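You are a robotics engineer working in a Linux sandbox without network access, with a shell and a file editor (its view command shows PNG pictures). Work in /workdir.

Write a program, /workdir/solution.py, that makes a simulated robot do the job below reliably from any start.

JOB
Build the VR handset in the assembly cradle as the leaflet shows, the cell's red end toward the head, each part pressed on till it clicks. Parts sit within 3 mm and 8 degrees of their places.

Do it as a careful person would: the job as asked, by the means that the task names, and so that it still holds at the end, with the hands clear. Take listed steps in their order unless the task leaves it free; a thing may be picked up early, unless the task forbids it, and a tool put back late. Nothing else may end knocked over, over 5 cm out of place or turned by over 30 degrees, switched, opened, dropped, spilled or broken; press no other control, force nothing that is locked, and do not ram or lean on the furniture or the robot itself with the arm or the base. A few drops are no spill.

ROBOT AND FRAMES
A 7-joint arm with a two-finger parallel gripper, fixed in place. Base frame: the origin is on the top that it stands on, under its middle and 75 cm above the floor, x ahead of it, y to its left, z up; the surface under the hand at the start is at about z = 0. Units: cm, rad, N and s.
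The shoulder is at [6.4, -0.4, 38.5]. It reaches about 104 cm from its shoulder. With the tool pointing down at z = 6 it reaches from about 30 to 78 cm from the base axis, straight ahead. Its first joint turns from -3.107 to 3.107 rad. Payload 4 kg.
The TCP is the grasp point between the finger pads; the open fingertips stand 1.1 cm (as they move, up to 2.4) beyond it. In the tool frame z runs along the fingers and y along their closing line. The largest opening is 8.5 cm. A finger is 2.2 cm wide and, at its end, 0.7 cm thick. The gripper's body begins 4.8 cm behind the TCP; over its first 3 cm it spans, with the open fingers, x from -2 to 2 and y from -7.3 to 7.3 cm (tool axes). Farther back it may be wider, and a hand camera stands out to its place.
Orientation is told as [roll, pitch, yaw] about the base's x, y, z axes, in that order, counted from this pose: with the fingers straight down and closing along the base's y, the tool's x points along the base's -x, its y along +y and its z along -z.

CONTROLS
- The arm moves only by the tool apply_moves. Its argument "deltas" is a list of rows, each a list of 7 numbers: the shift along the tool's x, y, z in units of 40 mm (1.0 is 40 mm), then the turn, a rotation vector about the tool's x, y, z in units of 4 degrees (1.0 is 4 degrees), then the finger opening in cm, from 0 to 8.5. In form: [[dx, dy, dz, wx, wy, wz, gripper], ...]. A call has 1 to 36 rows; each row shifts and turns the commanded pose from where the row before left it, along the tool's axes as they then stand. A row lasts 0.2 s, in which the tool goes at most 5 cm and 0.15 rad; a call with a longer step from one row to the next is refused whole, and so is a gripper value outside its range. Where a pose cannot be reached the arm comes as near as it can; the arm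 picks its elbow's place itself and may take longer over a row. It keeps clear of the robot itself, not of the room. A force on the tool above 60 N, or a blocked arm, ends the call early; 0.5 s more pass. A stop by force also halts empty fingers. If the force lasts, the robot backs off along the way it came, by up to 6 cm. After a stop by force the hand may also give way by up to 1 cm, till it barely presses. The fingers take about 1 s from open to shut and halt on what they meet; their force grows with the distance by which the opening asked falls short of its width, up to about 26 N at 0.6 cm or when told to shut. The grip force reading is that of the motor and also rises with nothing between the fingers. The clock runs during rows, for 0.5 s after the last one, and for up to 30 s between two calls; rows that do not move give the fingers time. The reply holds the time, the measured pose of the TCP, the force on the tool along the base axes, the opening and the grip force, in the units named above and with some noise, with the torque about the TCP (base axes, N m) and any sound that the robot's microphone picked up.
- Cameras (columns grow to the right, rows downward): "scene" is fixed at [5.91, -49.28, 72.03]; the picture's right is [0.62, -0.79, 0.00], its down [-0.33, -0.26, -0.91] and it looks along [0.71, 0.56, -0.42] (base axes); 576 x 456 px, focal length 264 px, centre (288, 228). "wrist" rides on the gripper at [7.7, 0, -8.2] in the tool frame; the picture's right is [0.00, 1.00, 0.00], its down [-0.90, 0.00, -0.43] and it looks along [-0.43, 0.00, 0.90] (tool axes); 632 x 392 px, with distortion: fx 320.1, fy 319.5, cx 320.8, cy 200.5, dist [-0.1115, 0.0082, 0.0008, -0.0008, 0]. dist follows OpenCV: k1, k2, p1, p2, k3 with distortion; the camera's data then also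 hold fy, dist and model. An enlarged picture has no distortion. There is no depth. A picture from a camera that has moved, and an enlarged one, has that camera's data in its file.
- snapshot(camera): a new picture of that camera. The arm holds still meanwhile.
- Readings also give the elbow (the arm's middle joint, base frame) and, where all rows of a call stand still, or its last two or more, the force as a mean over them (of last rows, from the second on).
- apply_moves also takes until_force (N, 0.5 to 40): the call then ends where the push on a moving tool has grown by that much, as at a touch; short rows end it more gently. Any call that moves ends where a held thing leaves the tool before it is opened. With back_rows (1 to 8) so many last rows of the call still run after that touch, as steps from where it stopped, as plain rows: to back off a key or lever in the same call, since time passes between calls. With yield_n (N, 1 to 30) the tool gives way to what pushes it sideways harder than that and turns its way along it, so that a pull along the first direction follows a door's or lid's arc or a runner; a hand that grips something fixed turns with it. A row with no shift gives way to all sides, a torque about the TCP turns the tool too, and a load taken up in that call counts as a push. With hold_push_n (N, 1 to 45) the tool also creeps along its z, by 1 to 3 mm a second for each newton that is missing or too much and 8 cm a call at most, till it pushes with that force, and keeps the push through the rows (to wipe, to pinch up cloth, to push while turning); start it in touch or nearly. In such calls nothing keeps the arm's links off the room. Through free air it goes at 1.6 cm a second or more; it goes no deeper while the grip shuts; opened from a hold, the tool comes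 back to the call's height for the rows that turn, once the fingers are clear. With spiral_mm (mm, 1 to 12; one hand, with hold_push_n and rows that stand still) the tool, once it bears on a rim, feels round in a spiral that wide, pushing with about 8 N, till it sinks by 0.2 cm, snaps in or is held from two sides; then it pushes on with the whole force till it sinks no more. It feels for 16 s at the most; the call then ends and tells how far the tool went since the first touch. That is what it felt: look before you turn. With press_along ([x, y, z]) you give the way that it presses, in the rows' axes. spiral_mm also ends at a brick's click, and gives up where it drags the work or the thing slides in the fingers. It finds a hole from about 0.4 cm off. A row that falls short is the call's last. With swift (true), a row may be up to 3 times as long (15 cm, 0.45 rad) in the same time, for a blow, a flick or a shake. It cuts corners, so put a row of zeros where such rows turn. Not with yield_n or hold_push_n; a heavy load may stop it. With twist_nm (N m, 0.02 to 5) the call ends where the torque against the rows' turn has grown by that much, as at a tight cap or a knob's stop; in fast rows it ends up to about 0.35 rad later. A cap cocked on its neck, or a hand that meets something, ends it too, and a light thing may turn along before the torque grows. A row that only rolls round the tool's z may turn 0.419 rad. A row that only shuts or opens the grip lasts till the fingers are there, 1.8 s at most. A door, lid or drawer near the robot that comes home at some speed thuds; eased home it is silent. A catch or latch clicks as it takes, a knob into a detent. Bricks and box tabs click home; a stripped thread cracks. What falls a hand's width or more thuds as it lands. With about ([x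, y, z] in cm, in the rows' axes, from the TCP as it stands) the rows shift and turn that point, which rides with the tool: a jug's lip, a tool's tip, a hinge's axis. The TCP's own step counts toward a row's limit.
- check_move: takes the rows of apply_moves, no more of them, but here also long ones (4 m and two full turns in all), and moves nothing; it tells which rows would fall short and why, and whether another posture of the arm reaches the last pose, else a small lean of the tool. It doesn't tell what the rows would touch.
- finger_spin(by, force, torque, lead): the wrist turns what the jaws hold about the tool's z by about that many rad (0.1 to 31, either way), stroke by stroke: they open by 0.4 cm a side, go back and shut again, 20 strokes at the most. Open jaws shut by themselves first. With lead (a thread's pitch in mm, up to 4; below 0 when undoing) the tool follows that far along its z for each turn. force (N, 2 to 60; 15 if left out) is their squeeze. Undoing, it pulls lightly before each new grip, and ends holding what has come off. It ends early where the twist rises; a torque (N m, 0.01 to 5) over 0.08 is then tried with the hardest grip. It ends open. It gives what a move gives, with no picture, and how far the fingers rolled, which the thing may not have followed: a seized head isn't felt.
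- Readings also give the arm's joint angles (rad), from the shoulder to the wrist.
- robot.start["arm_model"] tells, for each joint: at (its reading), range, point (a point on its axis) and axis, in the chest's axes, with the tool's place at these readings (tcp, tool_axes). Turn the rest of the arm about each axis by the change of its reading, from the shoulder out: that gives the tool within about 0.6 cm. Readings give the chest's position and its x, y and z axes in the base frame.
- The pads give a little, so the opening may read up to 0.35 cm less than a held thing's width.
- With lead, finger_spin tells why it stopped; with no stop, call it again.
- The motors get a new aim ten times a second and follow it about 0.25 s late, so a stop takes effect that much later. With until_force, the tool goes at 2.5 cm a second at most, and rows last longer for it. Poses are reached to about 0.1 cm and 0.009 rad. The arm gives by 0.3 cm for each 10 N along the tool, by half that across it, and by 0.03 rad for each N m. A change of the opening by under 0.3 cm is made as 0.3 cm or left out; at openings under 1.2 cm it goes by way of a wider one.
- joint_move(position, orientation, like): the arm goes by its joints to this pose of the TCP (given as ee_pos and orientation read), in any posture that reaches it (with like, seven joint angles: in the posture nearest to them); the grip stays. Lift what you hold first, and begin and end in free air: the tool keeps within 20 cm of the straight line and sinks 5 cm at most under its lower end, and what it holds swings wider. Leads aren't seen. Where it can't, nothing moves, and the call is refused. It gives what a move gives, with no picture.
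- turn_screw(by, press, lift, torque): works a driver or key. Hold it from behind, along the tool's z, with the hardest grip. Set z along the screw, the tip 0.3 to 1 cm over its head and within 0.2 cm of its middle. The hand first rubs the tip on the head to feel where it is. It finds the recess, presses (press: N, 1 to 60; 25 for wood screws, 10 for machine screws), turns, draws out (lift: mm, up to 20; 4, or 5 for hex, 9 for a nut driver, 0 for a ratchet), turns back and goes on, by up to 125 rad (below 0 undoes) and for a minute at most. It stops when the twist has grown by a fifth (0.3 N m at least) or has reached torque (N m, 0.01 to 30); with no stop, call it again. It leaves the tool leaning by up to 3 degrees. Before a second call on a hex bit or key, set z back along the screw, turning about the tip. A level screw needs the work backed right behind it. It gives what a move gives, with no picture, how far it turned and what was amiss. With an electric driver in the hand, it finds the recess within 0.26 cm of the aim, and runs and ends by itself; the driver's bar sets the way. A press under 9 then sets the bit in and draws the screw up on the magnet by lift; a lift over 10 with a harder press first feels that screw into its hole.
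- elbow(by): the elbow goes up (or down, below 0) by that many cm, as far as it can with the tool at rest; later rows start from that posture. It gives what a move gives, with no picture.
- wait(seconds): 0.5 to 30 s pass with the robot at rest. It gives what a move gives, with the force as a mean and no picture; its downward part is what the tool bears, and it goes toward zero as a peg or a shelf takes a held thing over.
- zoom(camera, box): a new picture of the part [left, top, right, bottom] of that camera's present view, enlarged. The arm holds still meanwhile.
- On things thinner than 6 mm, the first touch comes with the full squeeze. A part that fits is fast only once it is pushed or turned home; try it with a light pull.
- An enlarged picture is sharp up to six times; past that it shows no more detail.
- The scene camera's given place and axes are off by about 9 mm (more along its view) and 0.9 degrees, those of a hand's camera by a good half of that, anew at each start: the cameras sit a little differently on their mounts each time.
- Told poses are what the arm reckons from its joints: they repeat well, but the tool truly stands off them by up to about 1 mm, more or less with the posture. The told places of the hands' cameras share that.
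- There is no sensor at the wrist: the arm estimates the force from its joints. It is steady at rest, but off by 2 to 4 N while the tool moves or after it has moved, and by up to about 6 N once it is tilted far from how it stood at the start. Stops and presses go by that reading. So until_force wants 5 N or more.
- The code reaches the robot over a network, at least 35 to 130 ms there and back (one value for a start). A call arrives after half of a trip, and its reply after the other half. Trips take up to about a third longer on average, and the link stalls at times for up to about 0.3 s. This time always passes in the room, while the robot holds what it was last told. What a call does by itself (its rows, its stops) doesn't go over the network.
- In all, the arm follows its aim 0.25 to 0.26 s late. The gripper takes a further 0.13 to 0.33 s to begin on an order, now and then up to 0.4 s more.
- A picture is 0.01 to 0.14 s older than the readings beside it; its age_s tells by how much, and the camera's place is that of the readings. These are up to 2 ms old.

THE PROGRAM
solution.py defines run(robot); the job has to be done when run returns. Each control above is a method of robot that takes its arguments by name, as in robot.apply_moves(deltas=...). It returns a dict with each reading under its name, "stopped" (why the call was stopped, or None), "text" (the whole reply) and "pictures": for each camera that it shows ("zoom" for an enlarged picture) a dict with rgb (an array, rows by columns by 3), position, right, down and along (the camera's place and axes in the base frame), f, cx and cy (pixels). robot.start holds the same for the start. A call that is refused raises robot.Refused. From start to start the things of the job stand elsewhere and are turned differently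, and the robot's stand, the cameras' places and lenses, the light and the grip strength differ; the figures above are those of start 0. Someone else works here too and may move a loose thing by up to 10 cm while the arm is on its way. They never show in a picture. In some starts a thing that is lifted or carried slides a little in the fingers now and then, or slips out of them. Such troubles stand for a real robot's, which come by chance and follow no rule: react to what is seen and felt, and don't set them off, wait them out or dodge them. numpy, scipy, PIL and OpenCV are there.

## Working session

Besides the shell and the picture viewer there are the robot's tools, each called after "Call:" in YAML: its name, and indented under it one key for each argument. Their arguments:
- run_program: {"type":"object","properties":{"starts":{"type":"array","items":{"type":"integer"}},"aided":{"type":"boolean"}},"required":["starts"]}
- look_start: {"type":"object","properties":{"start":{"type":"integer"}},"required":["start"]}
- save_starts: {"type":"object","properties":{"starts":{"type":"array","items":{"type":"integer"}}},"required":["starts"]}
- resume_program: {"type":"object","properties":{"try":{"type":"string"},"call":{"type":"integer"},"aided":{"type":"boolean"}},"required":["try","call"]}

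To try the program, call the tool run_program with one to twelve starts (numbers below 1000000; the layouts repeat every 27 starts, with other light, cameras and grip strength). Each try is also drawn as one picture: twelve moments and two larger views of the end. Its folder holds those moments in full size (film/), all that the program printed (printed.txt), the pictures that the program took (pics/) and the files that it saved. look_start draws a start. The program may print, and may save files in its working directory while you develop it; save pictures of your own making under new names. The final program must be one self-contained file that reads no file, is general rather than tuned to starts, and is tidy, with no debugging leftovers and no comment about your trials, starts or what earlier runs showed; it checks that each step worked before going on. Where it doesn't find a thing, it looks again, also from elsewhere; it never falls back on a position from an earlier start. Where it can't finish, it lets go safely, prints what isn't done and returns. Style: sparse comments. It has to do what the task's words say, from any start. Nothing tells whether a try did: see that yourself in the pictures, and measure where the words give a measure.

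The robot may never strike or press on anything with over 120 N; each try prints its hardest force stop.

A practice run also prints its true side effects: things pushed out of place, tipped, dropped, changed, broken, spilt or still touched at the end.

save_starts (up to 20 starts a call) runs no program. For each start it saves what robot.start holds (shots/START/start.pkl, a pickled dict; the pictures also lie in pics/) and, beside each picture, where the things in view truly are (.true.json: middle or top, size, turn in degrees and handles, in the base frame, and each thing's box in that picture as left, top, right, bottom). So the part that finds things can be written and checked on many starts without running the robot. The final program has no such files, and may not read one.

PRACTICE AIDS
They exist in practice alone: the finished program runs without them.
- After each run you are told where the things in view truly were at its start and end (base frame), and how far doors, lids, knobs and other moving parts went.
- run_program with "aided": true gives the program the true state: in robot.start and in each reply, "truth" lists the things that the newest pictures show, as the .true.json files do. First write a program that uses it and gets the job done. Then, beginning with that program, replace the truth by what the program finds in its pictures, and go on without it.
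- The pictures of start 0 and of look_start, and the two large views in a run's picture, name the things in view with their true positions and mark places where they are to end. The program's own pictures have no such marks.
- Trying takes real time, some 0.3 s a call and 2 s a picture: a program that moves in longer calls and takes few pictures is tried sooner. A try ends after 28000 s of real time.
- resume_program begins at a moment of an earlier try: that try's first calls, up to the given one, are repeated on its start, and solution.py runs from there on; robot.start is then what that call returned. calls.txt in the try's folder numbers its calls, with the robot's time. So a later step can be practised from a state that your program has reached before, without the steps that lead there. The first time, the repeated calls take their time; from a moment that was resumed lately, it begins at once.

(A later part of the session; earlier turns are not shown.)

View /workdir/view/a.png

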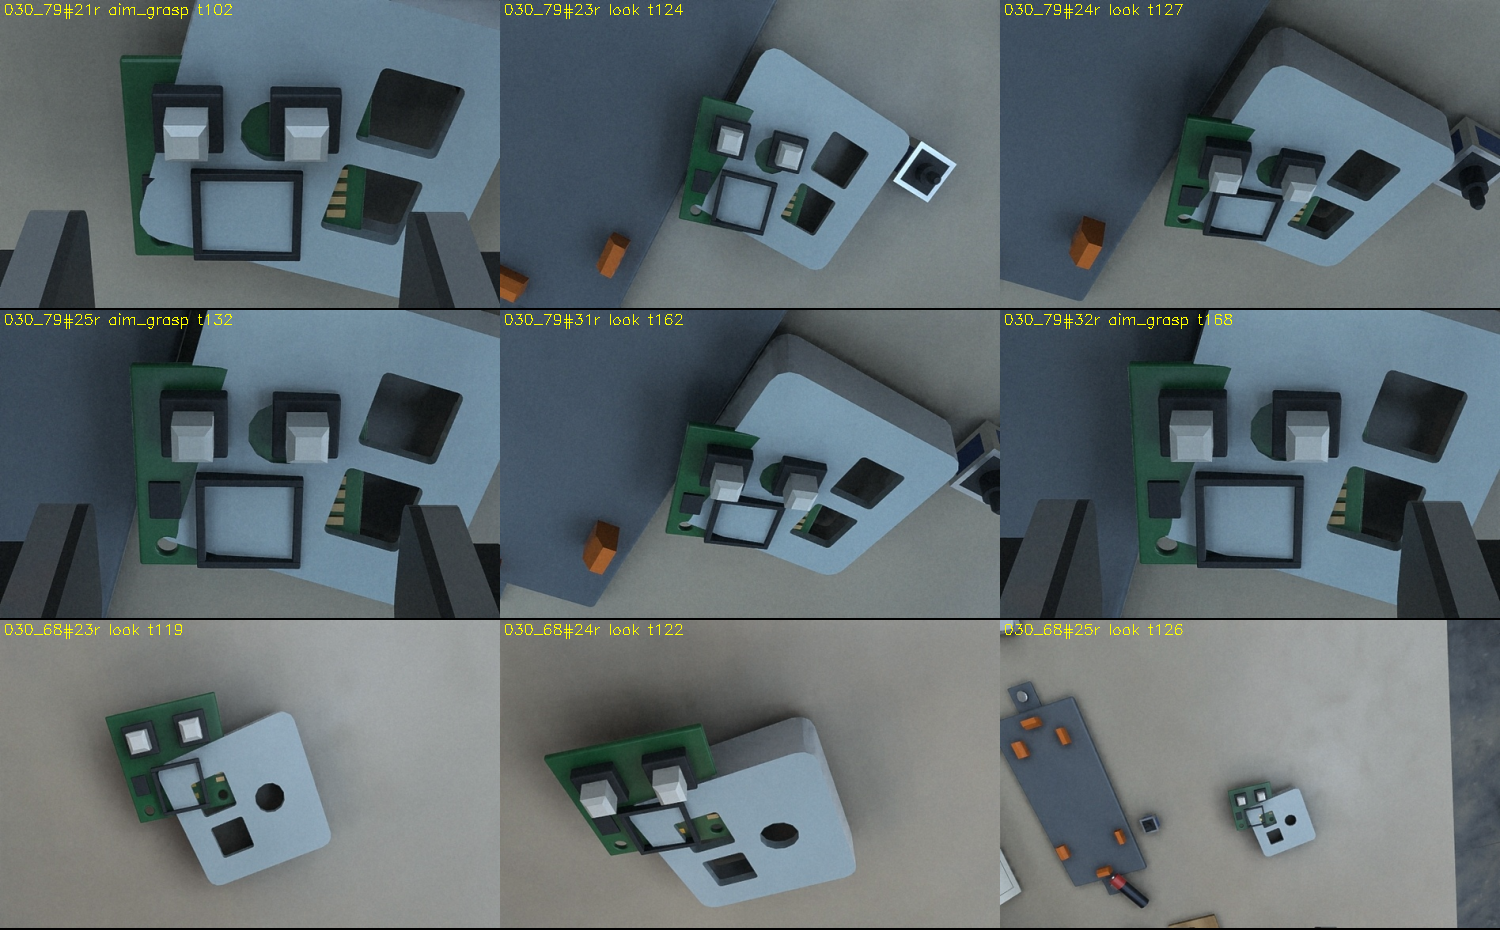

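```bash
cd /workdir && ls && wc -l src/*.py dev/*.py && cat src/h_job.py
```

```text
__pycache__
dev
pics
runs
shots
solution.py
src
start0
view
   199 src/a_geom.py
   117 src/b_models.py
   139 src/c_view.py
   225 src/d_arm.py
   177 src/e_search.py
   267 src/f_desk.py
   264 src/g_plan.py
   412 src/h_job.py
    96 dev/base.py
    23 dev/cal0.py
    10 dev/data.py
    30 dev/dbg.py
    25 dev/ds.py
    33 dev/fit2.py
    53 dev/fitm.py
    17 dev/lib.py
    15 dev/mont.py
    18 dev/obst.py
    26 dev/obst2.py
    25 dev/obst3.py
    16 dev/ortho.py
    81 dev/pm.py
     4 dev/sub.py
    12 dev/t1.py
    12 dev/t10.py
    15 dev/t11.py
     9 dev/t12.py
    19 dev/t13.py
    18 dev/t14.py
    11 dev/t15.py
    15 dev/t16.py
    13 dev/t2.py
     7 dev/t3.py
     4 dev/t4.py
    31 dev/t5.py
    17 dev/t6.py
    22 dev/t7.py
    31 dev/t8.py
    15 dev/t9.py
    56 dev/x1.py
    61 dev/x2.py
    39 dev/x3.py
    16 dev/x4.py
    23 dev/x5.py
    11 dev/x6.py
    31 dev/x6_common.py
    37 dev/x_common.py
    64 dev/z_debug.py
    13 dev/z_offset.py
  2874 total


# ---------------------------------------------------------------- the job

class Defeat(Exception):
    """The job can't be finished."""


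class Builder:
    def __init__(self, robot):
        self.arm = Arm(robot)
        self.camera = Camera(self.arm)
        self.desk = Desk()
        self.planner = Planner(self.arm, self.desk)
        self.load = None

    def build(self):
        self.survey()
        moves = collections.Counter()
        while part := next((part for part in self.desk.parts if not part.fitted), None):
            moves[part] += 1
            if moves[part] > 20:
                raise Defeat(f"the {part.name} would not go in")
            try:
                self.untangle()
                self.advance(part)
            except Setback as setback:
                print(f"{part.name}: {setback}")
                self.let_go()

    def advance(self, part):
        """Makes one move toward having the part fitted, which may be to clear another out of its way."""
        for needed in (part, self.desk.board):
            if not (needed.sure or needed.fitted):
                self.find(needed)
        seat = self.desk.seat_under(part, part.pose)
        if seat is not None and part.presses < 2:
            self.arm.clicked = part.sure = False
            return self.finish(part, seat)
        chosen = (self.planner.burdens(part) or [part])[0]
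        for _ in range(3):
            if not chosen.sure and not self.inspect(chosen, chosen.middle):
                return
            move = self.planner.move(chosen, fit=chosen is part)
            if not move:
                break
            if not move.blockers:
                self.pick(move)
                return {"fit": self.fit, "park": self.park, "strip": self.strip}[move.purpose](move)
            chosen = min(move.blockers, key=self.desk.parts.index)
        chosen.sure = False
        self.desk.caution = max(0.6 * self.desk.caution, 0.2)
        raise Setback(f"no way to take the {chosen.name}")

    def travel(self, goal, opening=0.0):
        """Goes there by a free way, with the load or else setting the fingers to the opening."""
        cargo = {}
        if self.load:
            part, held = self.load.part, self.load.grasp.held
            cargo = {thing: held @ inv(part.pose) @ thing.pose for thing in (part, self.load.host) if thing}
        route = self.planner.route(goal, max(opening, self.arm.width), cargo)
        try:
            if not route:
                raise Setback("no free way")
            self.arm.grip = min(opening, OPEN)
            self.arm.go(*route)
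        except Setback:
            self.planner.failed.append(goal)
            raise
        self.arm.raise_elbow()

    def untangle(self):
        """Rights a wrist that has come out back to front, at a place where the hand has room to swing."""
        arm = self.arm
        if abs(arm.joints[4]) > 1.9:
            _, start, _, spin, *_ = arm.polar(arm.aim)
            for bearing in sorted(np.arange(-1.2, 1.3, 0.2), key=lambda bearing: abs(bearing - start)):
                station = arm.cartesian((36, bearing, 22, spin, 0, -0.12))
                if all(min(self.desk.room(hand_model(OPEN), T).values()) > 1.5 for T in nudged(station, 9)):
                    self.travel(station, arm.grip)
                    return arm.take_posture([bearing, 0.35, 0, 2.2, 0, 0.5, spin])

    # ------------------------------------------------------------ looking

    def find_cradle(self):
        model = self.desk.cradle.model
        for spin, bearing in itertools.product((0, 1.5, -1.5), (0.26, -0.6, 1.1)):
            self.arm.go(self.arm.cartesian((46, bearing, 44, spin, 0, -0.25 * (not spin))))
            ahead = flat(*self.arm.axis, 0, bearing) @ flat(42)
            view = self.camera.shoot()
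            self.camera.desk = np.full(3, np.percentile(view.rgb, 65))
            for _, T in Ground(view, ahead, (26, 40)).search(model, [np.eye(4)], [2 * pi], 1):
                view = self.camera.shoot(apply(T, 1.3 * model.corners))
                for score, T in Ground(view, T, (14, 8)).search(model, [np.eye(4)], [2 * pi], 1):
                    rating, T = settle(view, model, T)
                    if score > 0.2 and rating > 0.3:
                        self.camera.desk = desk_colour(view, T)
                        return flat(*T[:2, 3], 0, heading(T)), view
        raise Defeat("the cradle is nowhere to be seen")

    def survey(self):
        """Looks over the desk from above all that stands on it, then at the cradle from nearby."""
        arm, camera, desk = self.arm, self.camera, self.desk
        arm.go(raised(arm.aim, 45 - arm.tool[2, 3]))
        cradle, first = self.find_cradle()
        patches, wide, of_cradle = [], [], [first]
        for x, y in ((-27, 8), (-27, -14), (0, -14), (25, -14), (25, 8), (0, 8)):
            station = cradle @ down(x, y - 10, 42, pi / 2)
            station[0, 3] = max(station[0, 3], arm.axis[0] + 12)
            reach, bearing, z, spin, *_ = arm.polar(station)
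            arm.go(arm.cartesian((np.clip(reach, 32, 58), bearing, z, np.clip(spin, -2.3, 2.3), 0, 0)))
            patches.append((camera.shoot(apply(cradle, rect(x - 19, x + 19, y - 14, y + 14, 0))), cradle @ flat(x, y)))
            if y > 0:
                wide.append(camera.shoot())
        desk.cradle.pose = cradle
        for x, y, z, yaw in ((0, -3, 16, 0.5 * pi), (3, -2, 15, 0.85 * pi), (-3, -3, 10, 0.25 * pi)):
            station = arm.polar(cradle @ down(x, y, z, yaw))
            station[3] = np.clip(station[3], -2.3, 2.3)
            arm.go(arm.cartesian(station))
            of_cradle.append(camera.shoot(apply(cradle, 1.1 * desk.cradle.model.corners)))
        desk.cradle.pose = camera.calibrate([*of_cradle, *wide, patches[-1][0]], desk.cradle.model, cradle)
        desk.map_fixtures(wide)
        desk.map_parts([Ground(view, frame, (21, 16), desk.screens()) for view, frame in patches])
        for part in desk.parts:
            if part.pose is not None and not part.sure:
                try:
                    self.inspect(part, part.middle)
                except Setback:
                    self.let_go()

    def look(self, point, radius, earlier=()):
        """A picture of the desk round a point."""
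        opening = max(self.arm.grip, 3)
        for tool in itertools.islice(self.planner.vantages(point, radius, [view.eye for view in earlier]), 5):
            try:
                self.travel(tool, opening)
                return self.camera.shoot(circle(radius, 0) + point)
            except Setback:
                if self.arm.stopped:
                    raise
        return None

    def inspect(self, part, point):
        """Looks closely whether the part lies there, and from a second side unless it plainly stands on the desk."""
        desk, model = self.desk, part.model
        view = self.look(point, model.radius + 2)
        part.pose, part.sure, part.leans = None, False, False
        if not view:
            return False
        rating, T = desk.recognise(view, part, point, part.stances[:1])
        if rating < 0.72 or not desk.lies_free(part, T):
            levels = np.arange(0, desk.height_at(point, model.radius) + 0.8, 0.7)
            fits = [desk.recognise(view, part, point, [stance], z) for stance in part.stances for z in levels]
            fits.append(top(desk.seat_fits(view, part, desk.cradle.pose @ part.seat)))
            fits = ranked(fit for fit in fits if fit[0] > 0.15)[:8]
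            if not fits:
                return False
            second = self.look(apply(fits[0][1], model.centre), model.radius + 2, [view])
            rating, T = desk.triangulate([view, second] if second else [view], part, [T for _, T in fits])
            part.leans = True
        if rating > part.proof and not desk.is_twin(part, T):
            part.pose, part.sure = part.tidy(T), True
        return part.sure

    def find(self, part):
        """Looks where the part was last, round there, and then all over the desk from two sides."""
        desk = self.desk
        last = desk.cradle.middle if part.pose is None else np.r_[part.middle[:2], 1]
        spots = apply(desk.cradle.pose, [(x, y, 1) for x in range(-30, 31, 20) for y in (-26, -10, 6)])
        spots = [last, *sorted(spots, key=lambda spot: norm(spot - last))]
        seen = [[] for _ in spots]
        for _ in range(2):
            hints, tried = [], []
            for k, (spot, earlier) in enumerate(zip(spots, seen)):
                if view := self.look(spot, 14, earlier):
                    earlier.append(view)
                    hints += desk.hints(view, spot, part)
                least = {0: 0.16, len(spots) - 1: 0.11}.get(k, 0.24)
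                for rating, point in ranked(hints):
                    if rating > least and all(norm((point - other)[:2]) > 1.3 for other in tried):
                        tried.append(point)
                        if self.inspect(part, point):
                            return
        raise Defeat(f"the {part.name} is nowhere to be seen")

    # ------------------------------------------------------------ handling

    def aim_grasp(self, move):
        """Corrects the grasp by a last look at the part, unless something tall stands between."""
        part, others = move.part, self.desk.screens()
        view = self.camera.shoot(apply(part.pose, 1.3 * part.model.corners))
        if view.blocked(apply(part.pose, part.model.wires[::7]), others).mean() > 0.6:
            return
        spread = LYING
        if part.leans:
            spread, others = (0.3, 0.3, 0.02, 0.015, 0.015, 0.1), self.desk.screens(*self.desk.things([part]))
        rating, T = best_fit([view], part.model, nudged(part.pose, 0.25), part.stiffen(spread), others=others)
        if rating < part.proof - 0.08:
            part.sure = False
            raise Setback(f"the {part.name} is not where it was")
        move.grasp.tool, part.pose = T @ inv(part.pose) @ move.grasp.tool, T
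        if min(self.desk.room(hand_model(round(move.opening, 1)), move.grasp.tool, [part]).values()) < -0.1:
            raise Setback(f"too little room beside the {part.name}")

    def pick(self, move):
        arm, part, grasp = self.arm, move.part, move.grasp
        self.travel(backed(grasp.tool), move.opening)
        self.aim_grasp(move)
        part.sure = False
        self.planner.failed.append(grasp.tool)
        arm.go(backed(grasp.tool))
        if arm.feel(grasp.tool, 7, 0.4) > 0.25:
            arm.withdraw()
            raise Setback(f"the fingers met something on the way to the {part.name}")
        miss = twist(inv(arm.tool) @ grasp.tool)
        arm.set_grip(0)
        if not -0.45 < arm.width - grasp.width < 0.25:
            arm.set_grip(move.opening)
            arm.withdraw()
            raise Setback(f"the fingers did not close on the {part.name} as they should")
        self.planner.failed.pop()
        grasp.held = flat(miss[0], 0, miss[2]) @ grasp.held
        self.load, part.presses = move, 0
        arm.go(backed(grasp.tool), step=1.2)

    def in_hand(self, view):
        """Works out anew how the load sits between the fingers. Tells whether that was plain to see."""
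        arm, part, grasp = self.arm, self.load.part, self.load.grasp
        if arm.width < 0.3:
            raise Setback(f"the {part.name} slipped out")
        rating, held = max((held_fit(view, model, grasp.held, arm.width) for model in part.squeezed(grasp.held, arm.width)),
                           key=lambda fit: fit[0])
        if rating > 0.45:
            grasp.held = held
        return rating > 0.45

    def lower(self, target):
        """Sets the load down at this pose and draws the fingers away."""
        arm, part = self.arm, self.load.part
        tool = target @ inv(self.load.grasp.held)
        tool = raised(tool, max(0.12 - lowest(hand_model(round(arm.width, 1)), tool), -0.1))
        arm.go(raised(tool, 2), step=1.5)
        arm.feel(tool)
        part.pose, self.load = arm.tool @ self.load.grasp.held, None
        arm.set_grip(arm.width + 1.2)
        arm.withdraw()

    def park(self, move):
        part = move.part
        self.travel(raised(move.target @ inv(move.grasp.held), HOVER))
        self.in_hand(self.camera.shoot(apply(self.arm.tool @ move.grasp.held, 1.4 * part.model.corners)))
        if tilt(move.target @ inv(move.grasp.held) @ FLIP) > 1.15:
            raise Setback(f"the {part.name} turned in the fingers")
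        self.lower(move.target)
        view = self.camera.shoot(circle(part.model.radius + 1.5, 0) + part.middle)
        rating, T = best_fit([view], part.model, nudged(move.target, 0.3), part.stiffen(LYING))
        if rating > part.proof + 0.1:
            part.pose, part.sure, part.leans = part.tidy(T), True, False

    def strip(self, move):
        """Draws a caught part across the cradle, whose edge holds its host back."""
        arm, part, host, held = self.arm, move.part, move.host, move.grasp.held
        tool = raised(move.target @ inv(held), 0.05)
        host.sure = False
        self.travel(raised(tool, HOVER))
        host.pose, move.host = move.target @ inv(part.pose) @ host.pose, None
        arm.feel(tool)
        if arm.feel(self.planner.drawn_off(arm.aim @ held) @ inv(held), 25, 0.5) > 0.5:
            raise Setback(f"the {part.name} does not come off the {host.name}")
        arm.withdraw()
        self.let_go()
        self.find(host)

    def check_shell(self, view, others=()):
        """Makes sure that the shell still lies in the cradle. Returns by how much it seems to be off."""
        shell = self.desk.shell
        nominal = self.desk.cradle.pose @ shell.seat
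        spread = (0.1, 0.1, 0.005, 0.001, 0.001, 0.005)
        fits = [refine([view], shell.model, T, spread, (0.2, 0.12, 0.08, 0.06), others) for T in nudged(nominal, 0.12)]
        seen, support = max(fits, key=lambda fit: fit[1])
        if support < 0.45:
            shell.fitted = shell.sure = False
            raise Setback("the shell has shifted in the cradle")
        return seen @ inv(nominal)

    def align(self, move):
        """Sees the load and its seat in one picture. Returns the seat's pose."""
        arm, part = self.arm, move.part
        around = circle(max(part.model.radius, 3.2), 0) + move.target[:3, 3]
        view = self.camera.shoot(np.vstack([apply(arm.tool @ move.grasp.held, 1.2 * part.model.corners), around]))
        if not self.in_hand(view):
            raise Setback(f"the {part.name} sits askew in the fingers")
        if part is self.desk.shell:
            return move.target
        return self.check_shell(view, [(part.model, arm.tool @ move.grasp.held, 0.05)]) @ move.target

    def fit(self, move):
        arm, part, grasp = self.arm, move.part, move.grasp
        self.travel(raised(move.target @ inv(grasp.held), HOVER))
        arm.clicked = False
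        for _ in range(3):
            seat = self.align(move)
            tool = raised(seat, part.drop) @ inv(grasp.held)
            room = self.desk.room(hand_model(round(grasp.width + 0.7, 1)), tool, [part])
            if tilt(tool @ FLIP) > 0.36 or min(room.values()) < -0.2:
                raise Setback(f"the {part.name} slid too far in the fingers")
            arm.go(pose(part.swerve * seat[:3, 0]) @ raised(tool, HOVER - 0.4))
            if self.insert(part, tool):
                break
            arm.go(raised(arm.aim, 1.5), raised(tool, HOVER), step=1)
        else:
            raise Setback(f"the {part.name} does not enter its seat")
        part.pose, self.load = seat, None
        arm.set_grip(grasp.width + 0.7)
        arm.withdraw()
        self.finish(part, seat)

    def insert(self, part, tool):
        """Lowers the load into its seat and presses it, feeling round for the way in if need be."""
        arm = self.arm
        if part.drop:
            return arm.feel(tool) < 0.3
        arm.feel(raised(tool, 0.65), step=0.4)
        if arm.feel(raised(tool, -0.3)) < 0.3 + ENTRY:
            self.press(part.click, 8)
            if arm.clicked or not part.click:
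                return True
        if -0.2 < arm.tool[2, 3] - tool[2, 3] < 1.6:
            arm.spiral(8)
        if arm.tool[2, 3] > tool[2, 3] + ENTRY and not arm.clicked:
            return False
        self.press(part.click, 14)
        return True

    def press(self, click, extra):
        """Pushes on in small steps until the part clicks, gives way without a click or takes the extra force."""
        arm = self.arm
        start = arm.aim
        for depth in np.arange(0.6 * click / STIFFNESS, (click + extra) / STIFFNESS, 0.15) if click else ():
            if arm.clicked or arm.tool[2, 3] < start[2, 3] - 0.55 or not arm.send([raised(start, -depth)] * 2):
                break
        arm.send([raised(arm.aim, arm.tool[2, 3] - arm.aim[2, 3])] * 2)

    def press_from_above(self, part, seat):
        """Presses a part that lies in its seat home with the fingertips."""
        arm = self.arm
        part.presses += 1
        tool, opening = self.planner.pressing(part, seat)
        self.travel(raised(tool, 2.2), arm.grip)
        arm.set_grip(opening)
        if arm.feel(raised(tool, -0.3)) < 0.5 + ENTRY + part.drop:
            self.press(part.click, 14 + 5 * part.presses)
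        arm.withdraw()
        arm.set_grip(max(opening, 3))

    def lies_in(self, part, seat):
        """Whether a picture from where the hand is shows the part in its seat."""
        view = self.camera.shoot(apply(seat, 1.5 * part.model.corners))
        for rating, T in ranked(self.desk.seat_fits(view, part, seat)):
            if rating > 0.35 and self.desk.seat_under(part, T) is not None:
                part.pose = T
                return True
        return False

    def finish(self, part, seat):
        """Sees to it that a part that has been put into its seat is home."""
        if not self.arm.clicked:
            if not self.lies_in(part, seat):
                part.presses += 1
                raise Setback(f"the {part.name} is not in its seat")
            if part.click:
                self.press_from_above(part, seat)
                if not self.arm.clicked:
                    raise Setback(f"the {part.name} did not click")
        self.desk.join(part, seat)
        self.desk.caution = 1.0
        print(f"{part.name}: fitted")
        if part is self.desk.parts[-1] and (view := self.look(self.desk.cradle.middle, 9)):
            self.check_shell(view)

    def let_go(self):
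        """Frees the hand after a setback: what it still holds is set down where there is room."""
        arm = self.arm
        if self.load:
            part, grasp = self.load.part, self.load.grasp
            arm.set_grip(0)
            part.pose, part.sure = grounded(part.model, arm.tool @ grasp.held), False
            try:
                if arm.width > 0.3:
                    target = self.planner.parking(part, grasp.held, arm.width, self.planner.free_spots(part))[1]
                    if target is not None:
                        self.travel(raised(target @ inv(grasp.held), HOVER))
                    self.lower(part.pose if target is None else target)
            except Setback:
                if self.load:
                    arm.feel(raised(arm.aim, -lowest(part.model, arm.tool @ grasp.held)))
                    part.pose = grounded(part.model, arm.tool @ grasp.held)
                    arm.set_grip(arm.width + 1)
            self.load = None
        if min(self.desk.room(hand_model(round(arm.width, 1)), arm.aim).values()) < 0.3:
            arm.send(arm.way(arm.aim, backed(arm.aim), 1.2))


def run(robot):
    builder = Builder(robot)
    try:
        builder.build()
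        print("The handset is built.")
    except (Defeat, Setback, robot.Refused) as reason:
        builder.let_go()
        left = ", ".join(part.name for part in builder.desk.parts if not part.fitted)
        print(f"Stopped, as {reason}. Not fitted: {left}.")
```

```bash
cd /workdir && cat src/g_plan.py
```

```text
# ---------------------------------------------------------------- planning

HOVER = 3.0
ENTRY = 0.35
LEANS = (0, 0.1, -0.1, 0.2, -0.2, 0.35, -0.35, 0.5, -0.5, 0.62, -0.62, 0.78, -0.78, 0.95, -0.95)
VARIANTS = [(0, 0, 0), (0, 0, 0.2), (0.13, 0, 0), (-0.13, 0, 0), (0, 0.25, 0), (0, -0.25, 0), (0, 0.5, 0), (0, -0.5, 0)]
PARKING_COST = 6
BLOCKER_COST = 10
NO_WAY = math.inf, None, frozenset()


def grip_frames(part):
    """Each grip with the frame of its fingertips. A fallen part is also taken off centre, to be stood up."""
    for grip, half_turn in itertools.product(part.grips, (0, pi)):
        frame = part.pose @ flat(grip.x, grip.y, grip.z, grip.yaw + half_turn)
        if tilt(part.pose) < 0.75:
            yield grip, frame
        elif abs(frame[2, 1]) < 0.25:
            middle = apply(part.pose, (grip.x, grip.y, part.model.centre[2]))
            frame = flat(*middle[:2], lowest(part.model, part.pose) + 0.16, math.atan2(-frame[0, 1], frame[1, 1]))
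            along = apply(inv(frame) @ part.pose, part.model.corners)[:, 0]
            for shift in sorted({0, max(along.min() + 1.58, 0), min(along.max() - 1.58, 0)}):
                yield replace(grip, cost=grip.cost + 0.3 * abs(shift)), frame @ flat(shift)


@dataclass
class Grasp:
    """A tool pose on a part, the part's pose in the hand once it is squeezed, and its width before and after."""
    tool: np.ndarray
    held: np.ndarray
    span: float
    width: float
    firm: bool
    cost: float


@dataclass
class Move:
    """A way to take a part somewhere, so as to fit it, to park it or to strip it off its host."""
    part: Part
    host: Part
    grasp: Grasp
    opening: float
    purpose: str
    target: np.ndarray
    blockers: set
    cost: float


class Planner:
    def __init__(self, arm, desk):
        self.arm, self.desk = arm, desk
        self.failed = []

    def effort(self, tool):
        """The arm's strain, and more for a pose at which something has gone wrong before."""
        misses = [twist(inv(T) @ tool) for T in self.failed]
        return self.arm.strain(tool) + 4 * sum(norm(miss[:3]) < 1.5 and norm(miss[3:]) < 0.15 for miss in misses)

    def crowding(self, bodies, but=(), touch_desk=False):
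        """The cost of the tight room round these bodies, and the loose parts that are in their way."""
        cost, blockers = 0.0, set()
        for model, T in bodies:
            for thing, room in self.desk.room(model, T, but).items():
                loose = thing in self.desk.parts and not thing.fitted
                if room < 0 and loose:
                    blockers.add(thing)
                elif room < 0 and (thing or not touch_desk):
                    return math.inf, blockers
                elif thing:
                    weight = 1.5 if loose or thing.tall else 0.3
                    cost = max(cost, weight * ramp(room, 1.8 if thing.tall else 0.4, 0) ** 2)
        return cost + BLOCKER_COST * len(blockers), blockers

    def approach(self, part, tool, width, opening):
        """The cost of coming in to this pose and shutting or opening the fingers there."""
        hand, start = hand_model(round(opening, 1)), backed(tool)
        half_way = pose((start - tool)[:3, 3] / 2) @ tool
        return self.crowding([(hand, tool), (hand_model(round(width, 1)), tool), (hand, half_way), (hand, start)], [part])

    def grasps(self, part):
        """The grasps of the part that the arm can reach, cheapest first."""
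        found, upright = [], tilt(part.pose) < 0.75
        for (grip, frame), lean, (roll, skew, lift) in itertools.product(grip_frames(part), LEANS, VARIANTS):
            if skew and not part.period:
                continue
            edge = 1.1 * np.clip(lean / 0.9, -1, 1)
            height = lift + (1.1 - abs(edge)) * abs(math.sin(lean)) + abs(roll) * grip.width / 4
            if abs(lean) > 0.3 and upright and part.shape is not board_shape:
                height += 0.22 - grip.z
            square_on = pose((0, 0, height), (0, lean, 0)) @ down(-edge, 0, fingertip(grip.width))
            tool = frame @ pose(turn=(roll, 0, skew)) @ square_on
            cost = grip.cost + 3 * abs(lean) + 2 * tilt(tool @ FLIP) ** 2 + 25 * abs(roll) + 8 * abs(skew) + 6 * lift
            cost += max(self.effort(tool), self.effort(backed(tool)))
            span = min(grip.width / math.cos(skew) + 2.2 * abs(math.tan(skew)), 2 * norm(part.model.half[:2]))
            firm = grip.firm and upright and abs(lean) < 0.3 and not roll and not skew
            found.append(Grasp(tool, inv(frame @ square_on) @ part.pose, span, grip.width, firm, cost))
        return sorted((grasp for grasp in found if grasp.cost < math.inf), key=lambda grasp: grasp.cost)

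    def seating(self, part, held, width):
        """The cheapest way to seat a part that is held so: cost, the part's pose and what is in the way."""
        best = NO_WAY
        for target in part.alike(self.desk.cradle.pose @ part.seat):
            tool = raised(target, part.drop) @ inv(held)
            cost = self.effort(raised(tool, HOVER))
            if cost < best[0]:
                tight, blockers = self.approach(part, tool, width, width + 0.7)
                if cost + tight < best[0]:
                    best = cost + tight, target, blockers
        return best

    def pressing(self, part, seat):
        """The tool pose and opening with which the fingertips rest on top of the seated part."""
        options = []
        for top, half_turn in itertools.product(part.tops, (0, pi)):
            tool = seat @ down(top.x, top.y, top.z + fingertip(top.width), top.yaw + half_turn)
            turn = abs(self.arm.polar(tool)[3] - self.arm.polar(self.arm.aim)[3])
            options.append((self.effort(tool) + turn + self.approach(part, tool, top.width, top.width)[0], tool, top.width))
        cost, tool, opening = min(options, key=lambda option: option[0])
        if cost >= BLOCKER_COST:
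            raise Setback(f"no room to press on the {part.name}")
        return tool, opening

    def free_spots(self, part):
        """Places in front of the cradle to put a part down, roomiest and nearest first."""
        spots = apply(self.desk.cradle.pose, [(x, y, 1) for x in range(-24, 25, 2) for y in range(-24, -7, 2)])
        room = np.min([thing.model.distance(apply(inv(thing.pose), spots + (0, 0, z))) - 5 * thing.tall
                       for thing in self.desk.things([part]) for z in (0, 8)], axis=0) - part.model.radius
        reach = norm(spots[:, :2] - self.arm.axis)
        cost = np.maximum(5 - room, 0) ** 2 + np.maximum(abs(reach - 47) - 10, 0) + 0.1 * norm(spots - part.middle)
        return [spots[k] for k in np.argsort(cost)[:9:4] if room[k] > 0.5]

    def parking(self, part, held, width, spots):
        """The cheapest way to put down a part that is held so: upright, or else on its side."""
        poses = [np.eye(4)]
        if held[2, 2] > 0.1:
            pitch = math.atan2(held[0, 2], held[2, 2])
            poses = [FLIP @ pose(turn=(0, side - pitch, 0)) @ held for side in (pi / 2, -pi / 2)]
        options = []
        for (rank, spot), T, yaw in itertools.product(enumerate(spots), poses, np.arange(8) * pi / 4):
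            T = flat(yaw=heading(self.desk.cradle.pose) + yaw) @ T
            target = grounded(part.model, pose(spot - apply(T, part.model.centre)) @ T)
            tool = target @ inv(held)
            drop = max(0.15, 0.12 - lowest(hand_model(round(width, 1)), tool))
            tool = raised(tool, drop)
            if tilt(tool @ FLIP) < 1.1 and drop < (1 if tilt(target) > 0.5 else 0.16):
                options.append((self.effort(tool) + 0.5 * rank + 0.3 * abs(wrap(yaw)), target, tool))
        for cost, target, tool in sorted(options, key=lambda option: option[0])[:10]:
            cost += self.approach(part, tool, width, width + 1.2)[0] + tilt(tool @ FLIP) ** 2
            if cost < BLOCKER_COST:
                return cost + PARKING_COST * (1 + (tilt(target) > 0.5)), target, set()
        return NO_WAY

    def stripping(self, part, host, held, width):
        """The cheapest way to stand the part's host beside the empty cradle, over which the part is then drawn off."""
        best = NO_WAY
        for side, yaw in itertools.product((0, pi), np.arange(4) * pi / 2):
            squared = flat(yaw=yaw - heading(host.pose))
            x, y, _ = apply(squared, part.middle)
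            front = apply(squared @ host.pose, host.model.corners)[:, 1].max()
            shift = self.desk.cradle.pose @ flat(0.85, 0, 0, side) @ flat(-x, -4.9 - front) @ squared
            target = shift @ part.pose
            bodies = [(hand_model(round(width, 1)), T @ inv(held)) for T in (target, self.drawn_off(target))]
            cost = front - y + max(self.effort(T) for _, T in bodies)
            bodies += [(part.model, raised(T, 0.1)) for T in (target, self.drawn_off(target))]
            tight, blockers = self.crowding([*bodies, (host.model, shift @ host.pose)], [part, host], touch_desk=True)
            best = min(best, (cost + tight, target, blockers), key=lambda way: way[0])
        return best

    def drawn_off(self, T):
        """The pose shifted onto the cradle's middle line."""
        cradle = self.desk.cradle.pose
        return pose(-(inv(cradle) @ T)[1, 3] * cradle[:3, 1]) @ T

    def move(self, part, fit=True):
        """The cheapest move of the part: to its seat if that is asked and one grasp does it, else out of the way."""
        best, spots, host = None, self.free_spots(part), self.desk.host(part)
        for grasp in self.grasps(part):
            may_fit, limit = fit and grasp.firm, best.cost if best else math.inf
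            if grasp.cost + (0 if may_fit or host else PARKING_COST) >= limit:
                continue
            ways = [(*self.approach(part, grasp.tool, grasp.width, grasp.span + slack), slack) for slack in (1.5, 0.7)]
            tight, blockers, slack = min(ways, key=lambda way: way[0] - way[2])
            cost = grasp.cost + tight + 1.5 - slack
            if cost >= limit:
                continue
            if host:
                purpose, end = "strip", self.stripping(part, host, grasp.held, grasp.width)
            else:
                purpose, end = "fit", self.seating(part, grasp.held, grasp.width) if may_fit else NO_WAY
                if end[0] > PARKING_COST and not end[2] and cost + PARKING_COST < limit:
                    aside = self.parking(part, grasp.held, grasp.width, spots)
                    if aside[0] < end[0]:
                        purpose, end = "park", aside
            if cost + end[0] < limit:
                best = Move(part, host, grasp, grasp.span + slack, purpose, end[1], blockers | end[2], cost + end[0])
        return best

    def burdens(self, part):
        """The loose parts that are caught in another, lie on this one, or lie where the handset is to be."""
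        shell = self.desk.shell
        seats = [raised(self.desk.cradle.pose @ shell.seat, z) for z in (0, 1.5, 3)]
        return [other for other in self.desk.loose(part)
                if self.desk.host(other)
                or min(gap(shell.model, T, other.model, other.pose) for T in seats) < 0.4
                or min(gap(part.model, raised(part.pose, z), other.model, other.pose) for z in (0.6, 1.2)) < -0.04
                and other.middle[2] > other.model.centre[2] + 0.3]

    def is_clear(self, poses, bodies, ends, but):
        for tool in poses:
            spare = min(0.12 * norm(ends - tool[:3, 3]).min(), 1.0)
            if self.arm.strain(tool) == math.inf and spare > 0.5:
                return False
            for model, offset in bodies:
                if min(self.desk.room(model, tool @ offset, but).values()) < spare - 0.15:
                    return False
        return True

    def route(self, goal, opening, cargo):
        """Waypoints on a low, free way to the goal, or None. The cargo maps things to their poses in the hand."""
        start = self.arm.aim
        ends = np.array([start[:3, 3], goal[:3, 3]])
        bodies = [(hand_model(round(opening, 1)), np.eye(4))] + [(thing.model, T) for thing, T in cargo.items()]

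        def clear(a, b):
            return self.is_clear(self.arm.way(a, b, 2)[:-1], bodies, ends, cargo)

        @functools.cache
        def exit_clear(end, k):
            return clear((start, goal)[end], shifts[k] @ (start, goal)[end])

        rise = abs(ends[1, 2] - ends[0, 2])
        shifts = [flat(z=z) for z in (0, 2, 4, 7, 12, 20, 30, 40, rise)]
        shifts += [pose(point) for r, z in ((5, 0), (6, 4), (14, 5), (14, 30)) for point in circle(r, z, n=8)]
        pairs = sorted(itertools.product(range(len(shifts)), repeat=2), key=lambda pair: (
            1.2 * sum(norm(shifts[k][:3, 3]) for k in pair)
            + norm(ends[0] - ends[1] + (shifts[pair[0]] - shifts[pair[1]])[:3, 3])))
        open_pairs = (pair for pair in pairs if exit_clear(0, pair[0]) and exit_clear(1, pair[1]))
        for tries, (a, b) in enumerate(open_pairs):
            if (tries < 30 or a == b or tries % 7 == 0) and clear(shifts[a] @ start, shifts[b] @ goal):
                return [shifts[a] @ start] * bool(a) + [shifts[b] @ goal] * bool(b) + [goal]
        return None

    def vantages(self, point, radius, earlier=()):
        """Tool poses that show a patch of the desk, best first, from another side than the earlier eyes."""
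        eye = np.array([7.7, 0, -8.2])
        ring = np.vstack([point, circle(min(radius, 3), 0, n=6) + point, circle(radius, 0, n=6) + point])
        spin = self.arm.polar(self.arm.aim)[3]
        options = []
        for yaw, lean, far in itertools.product(np.arange(12) * pi / 6, (0, 0.3, -0.3, 0.6, -0.6), (1, 1.5)):
            aim = eye + far * max(18, radius / 0.36) * np.array([-0.225, 0, 0.974])
            tool = flat(*point, yaw) @ pose(turn=(0, lean, 0)) @ FLIP @ pose(-aim)
            cost = self.effort(tool) + abs(lean) + far + 0.25 * abs(self.arm.polar(tool)[3] - spin)
            if cost < math.inf:
                at = apply(tool, eye)
                cost += 8 * sum(model.hides(apply(inv(T), at), apply(inv(T), ring)).mean()
                                for model, T, _ in self.desk.screens())
                cost += 5 * sum(ramp(norm(unit(at - point) - unit(other - point)), 0.55, 0.2) for other in earlier)
                options.append((cost, tool))
        for _, tool in sorted(options, key=lambda option: option[0]):
            if min(self.desk.room(hand_model(OPEN), tool).values()) > 1:
                yield tool
```

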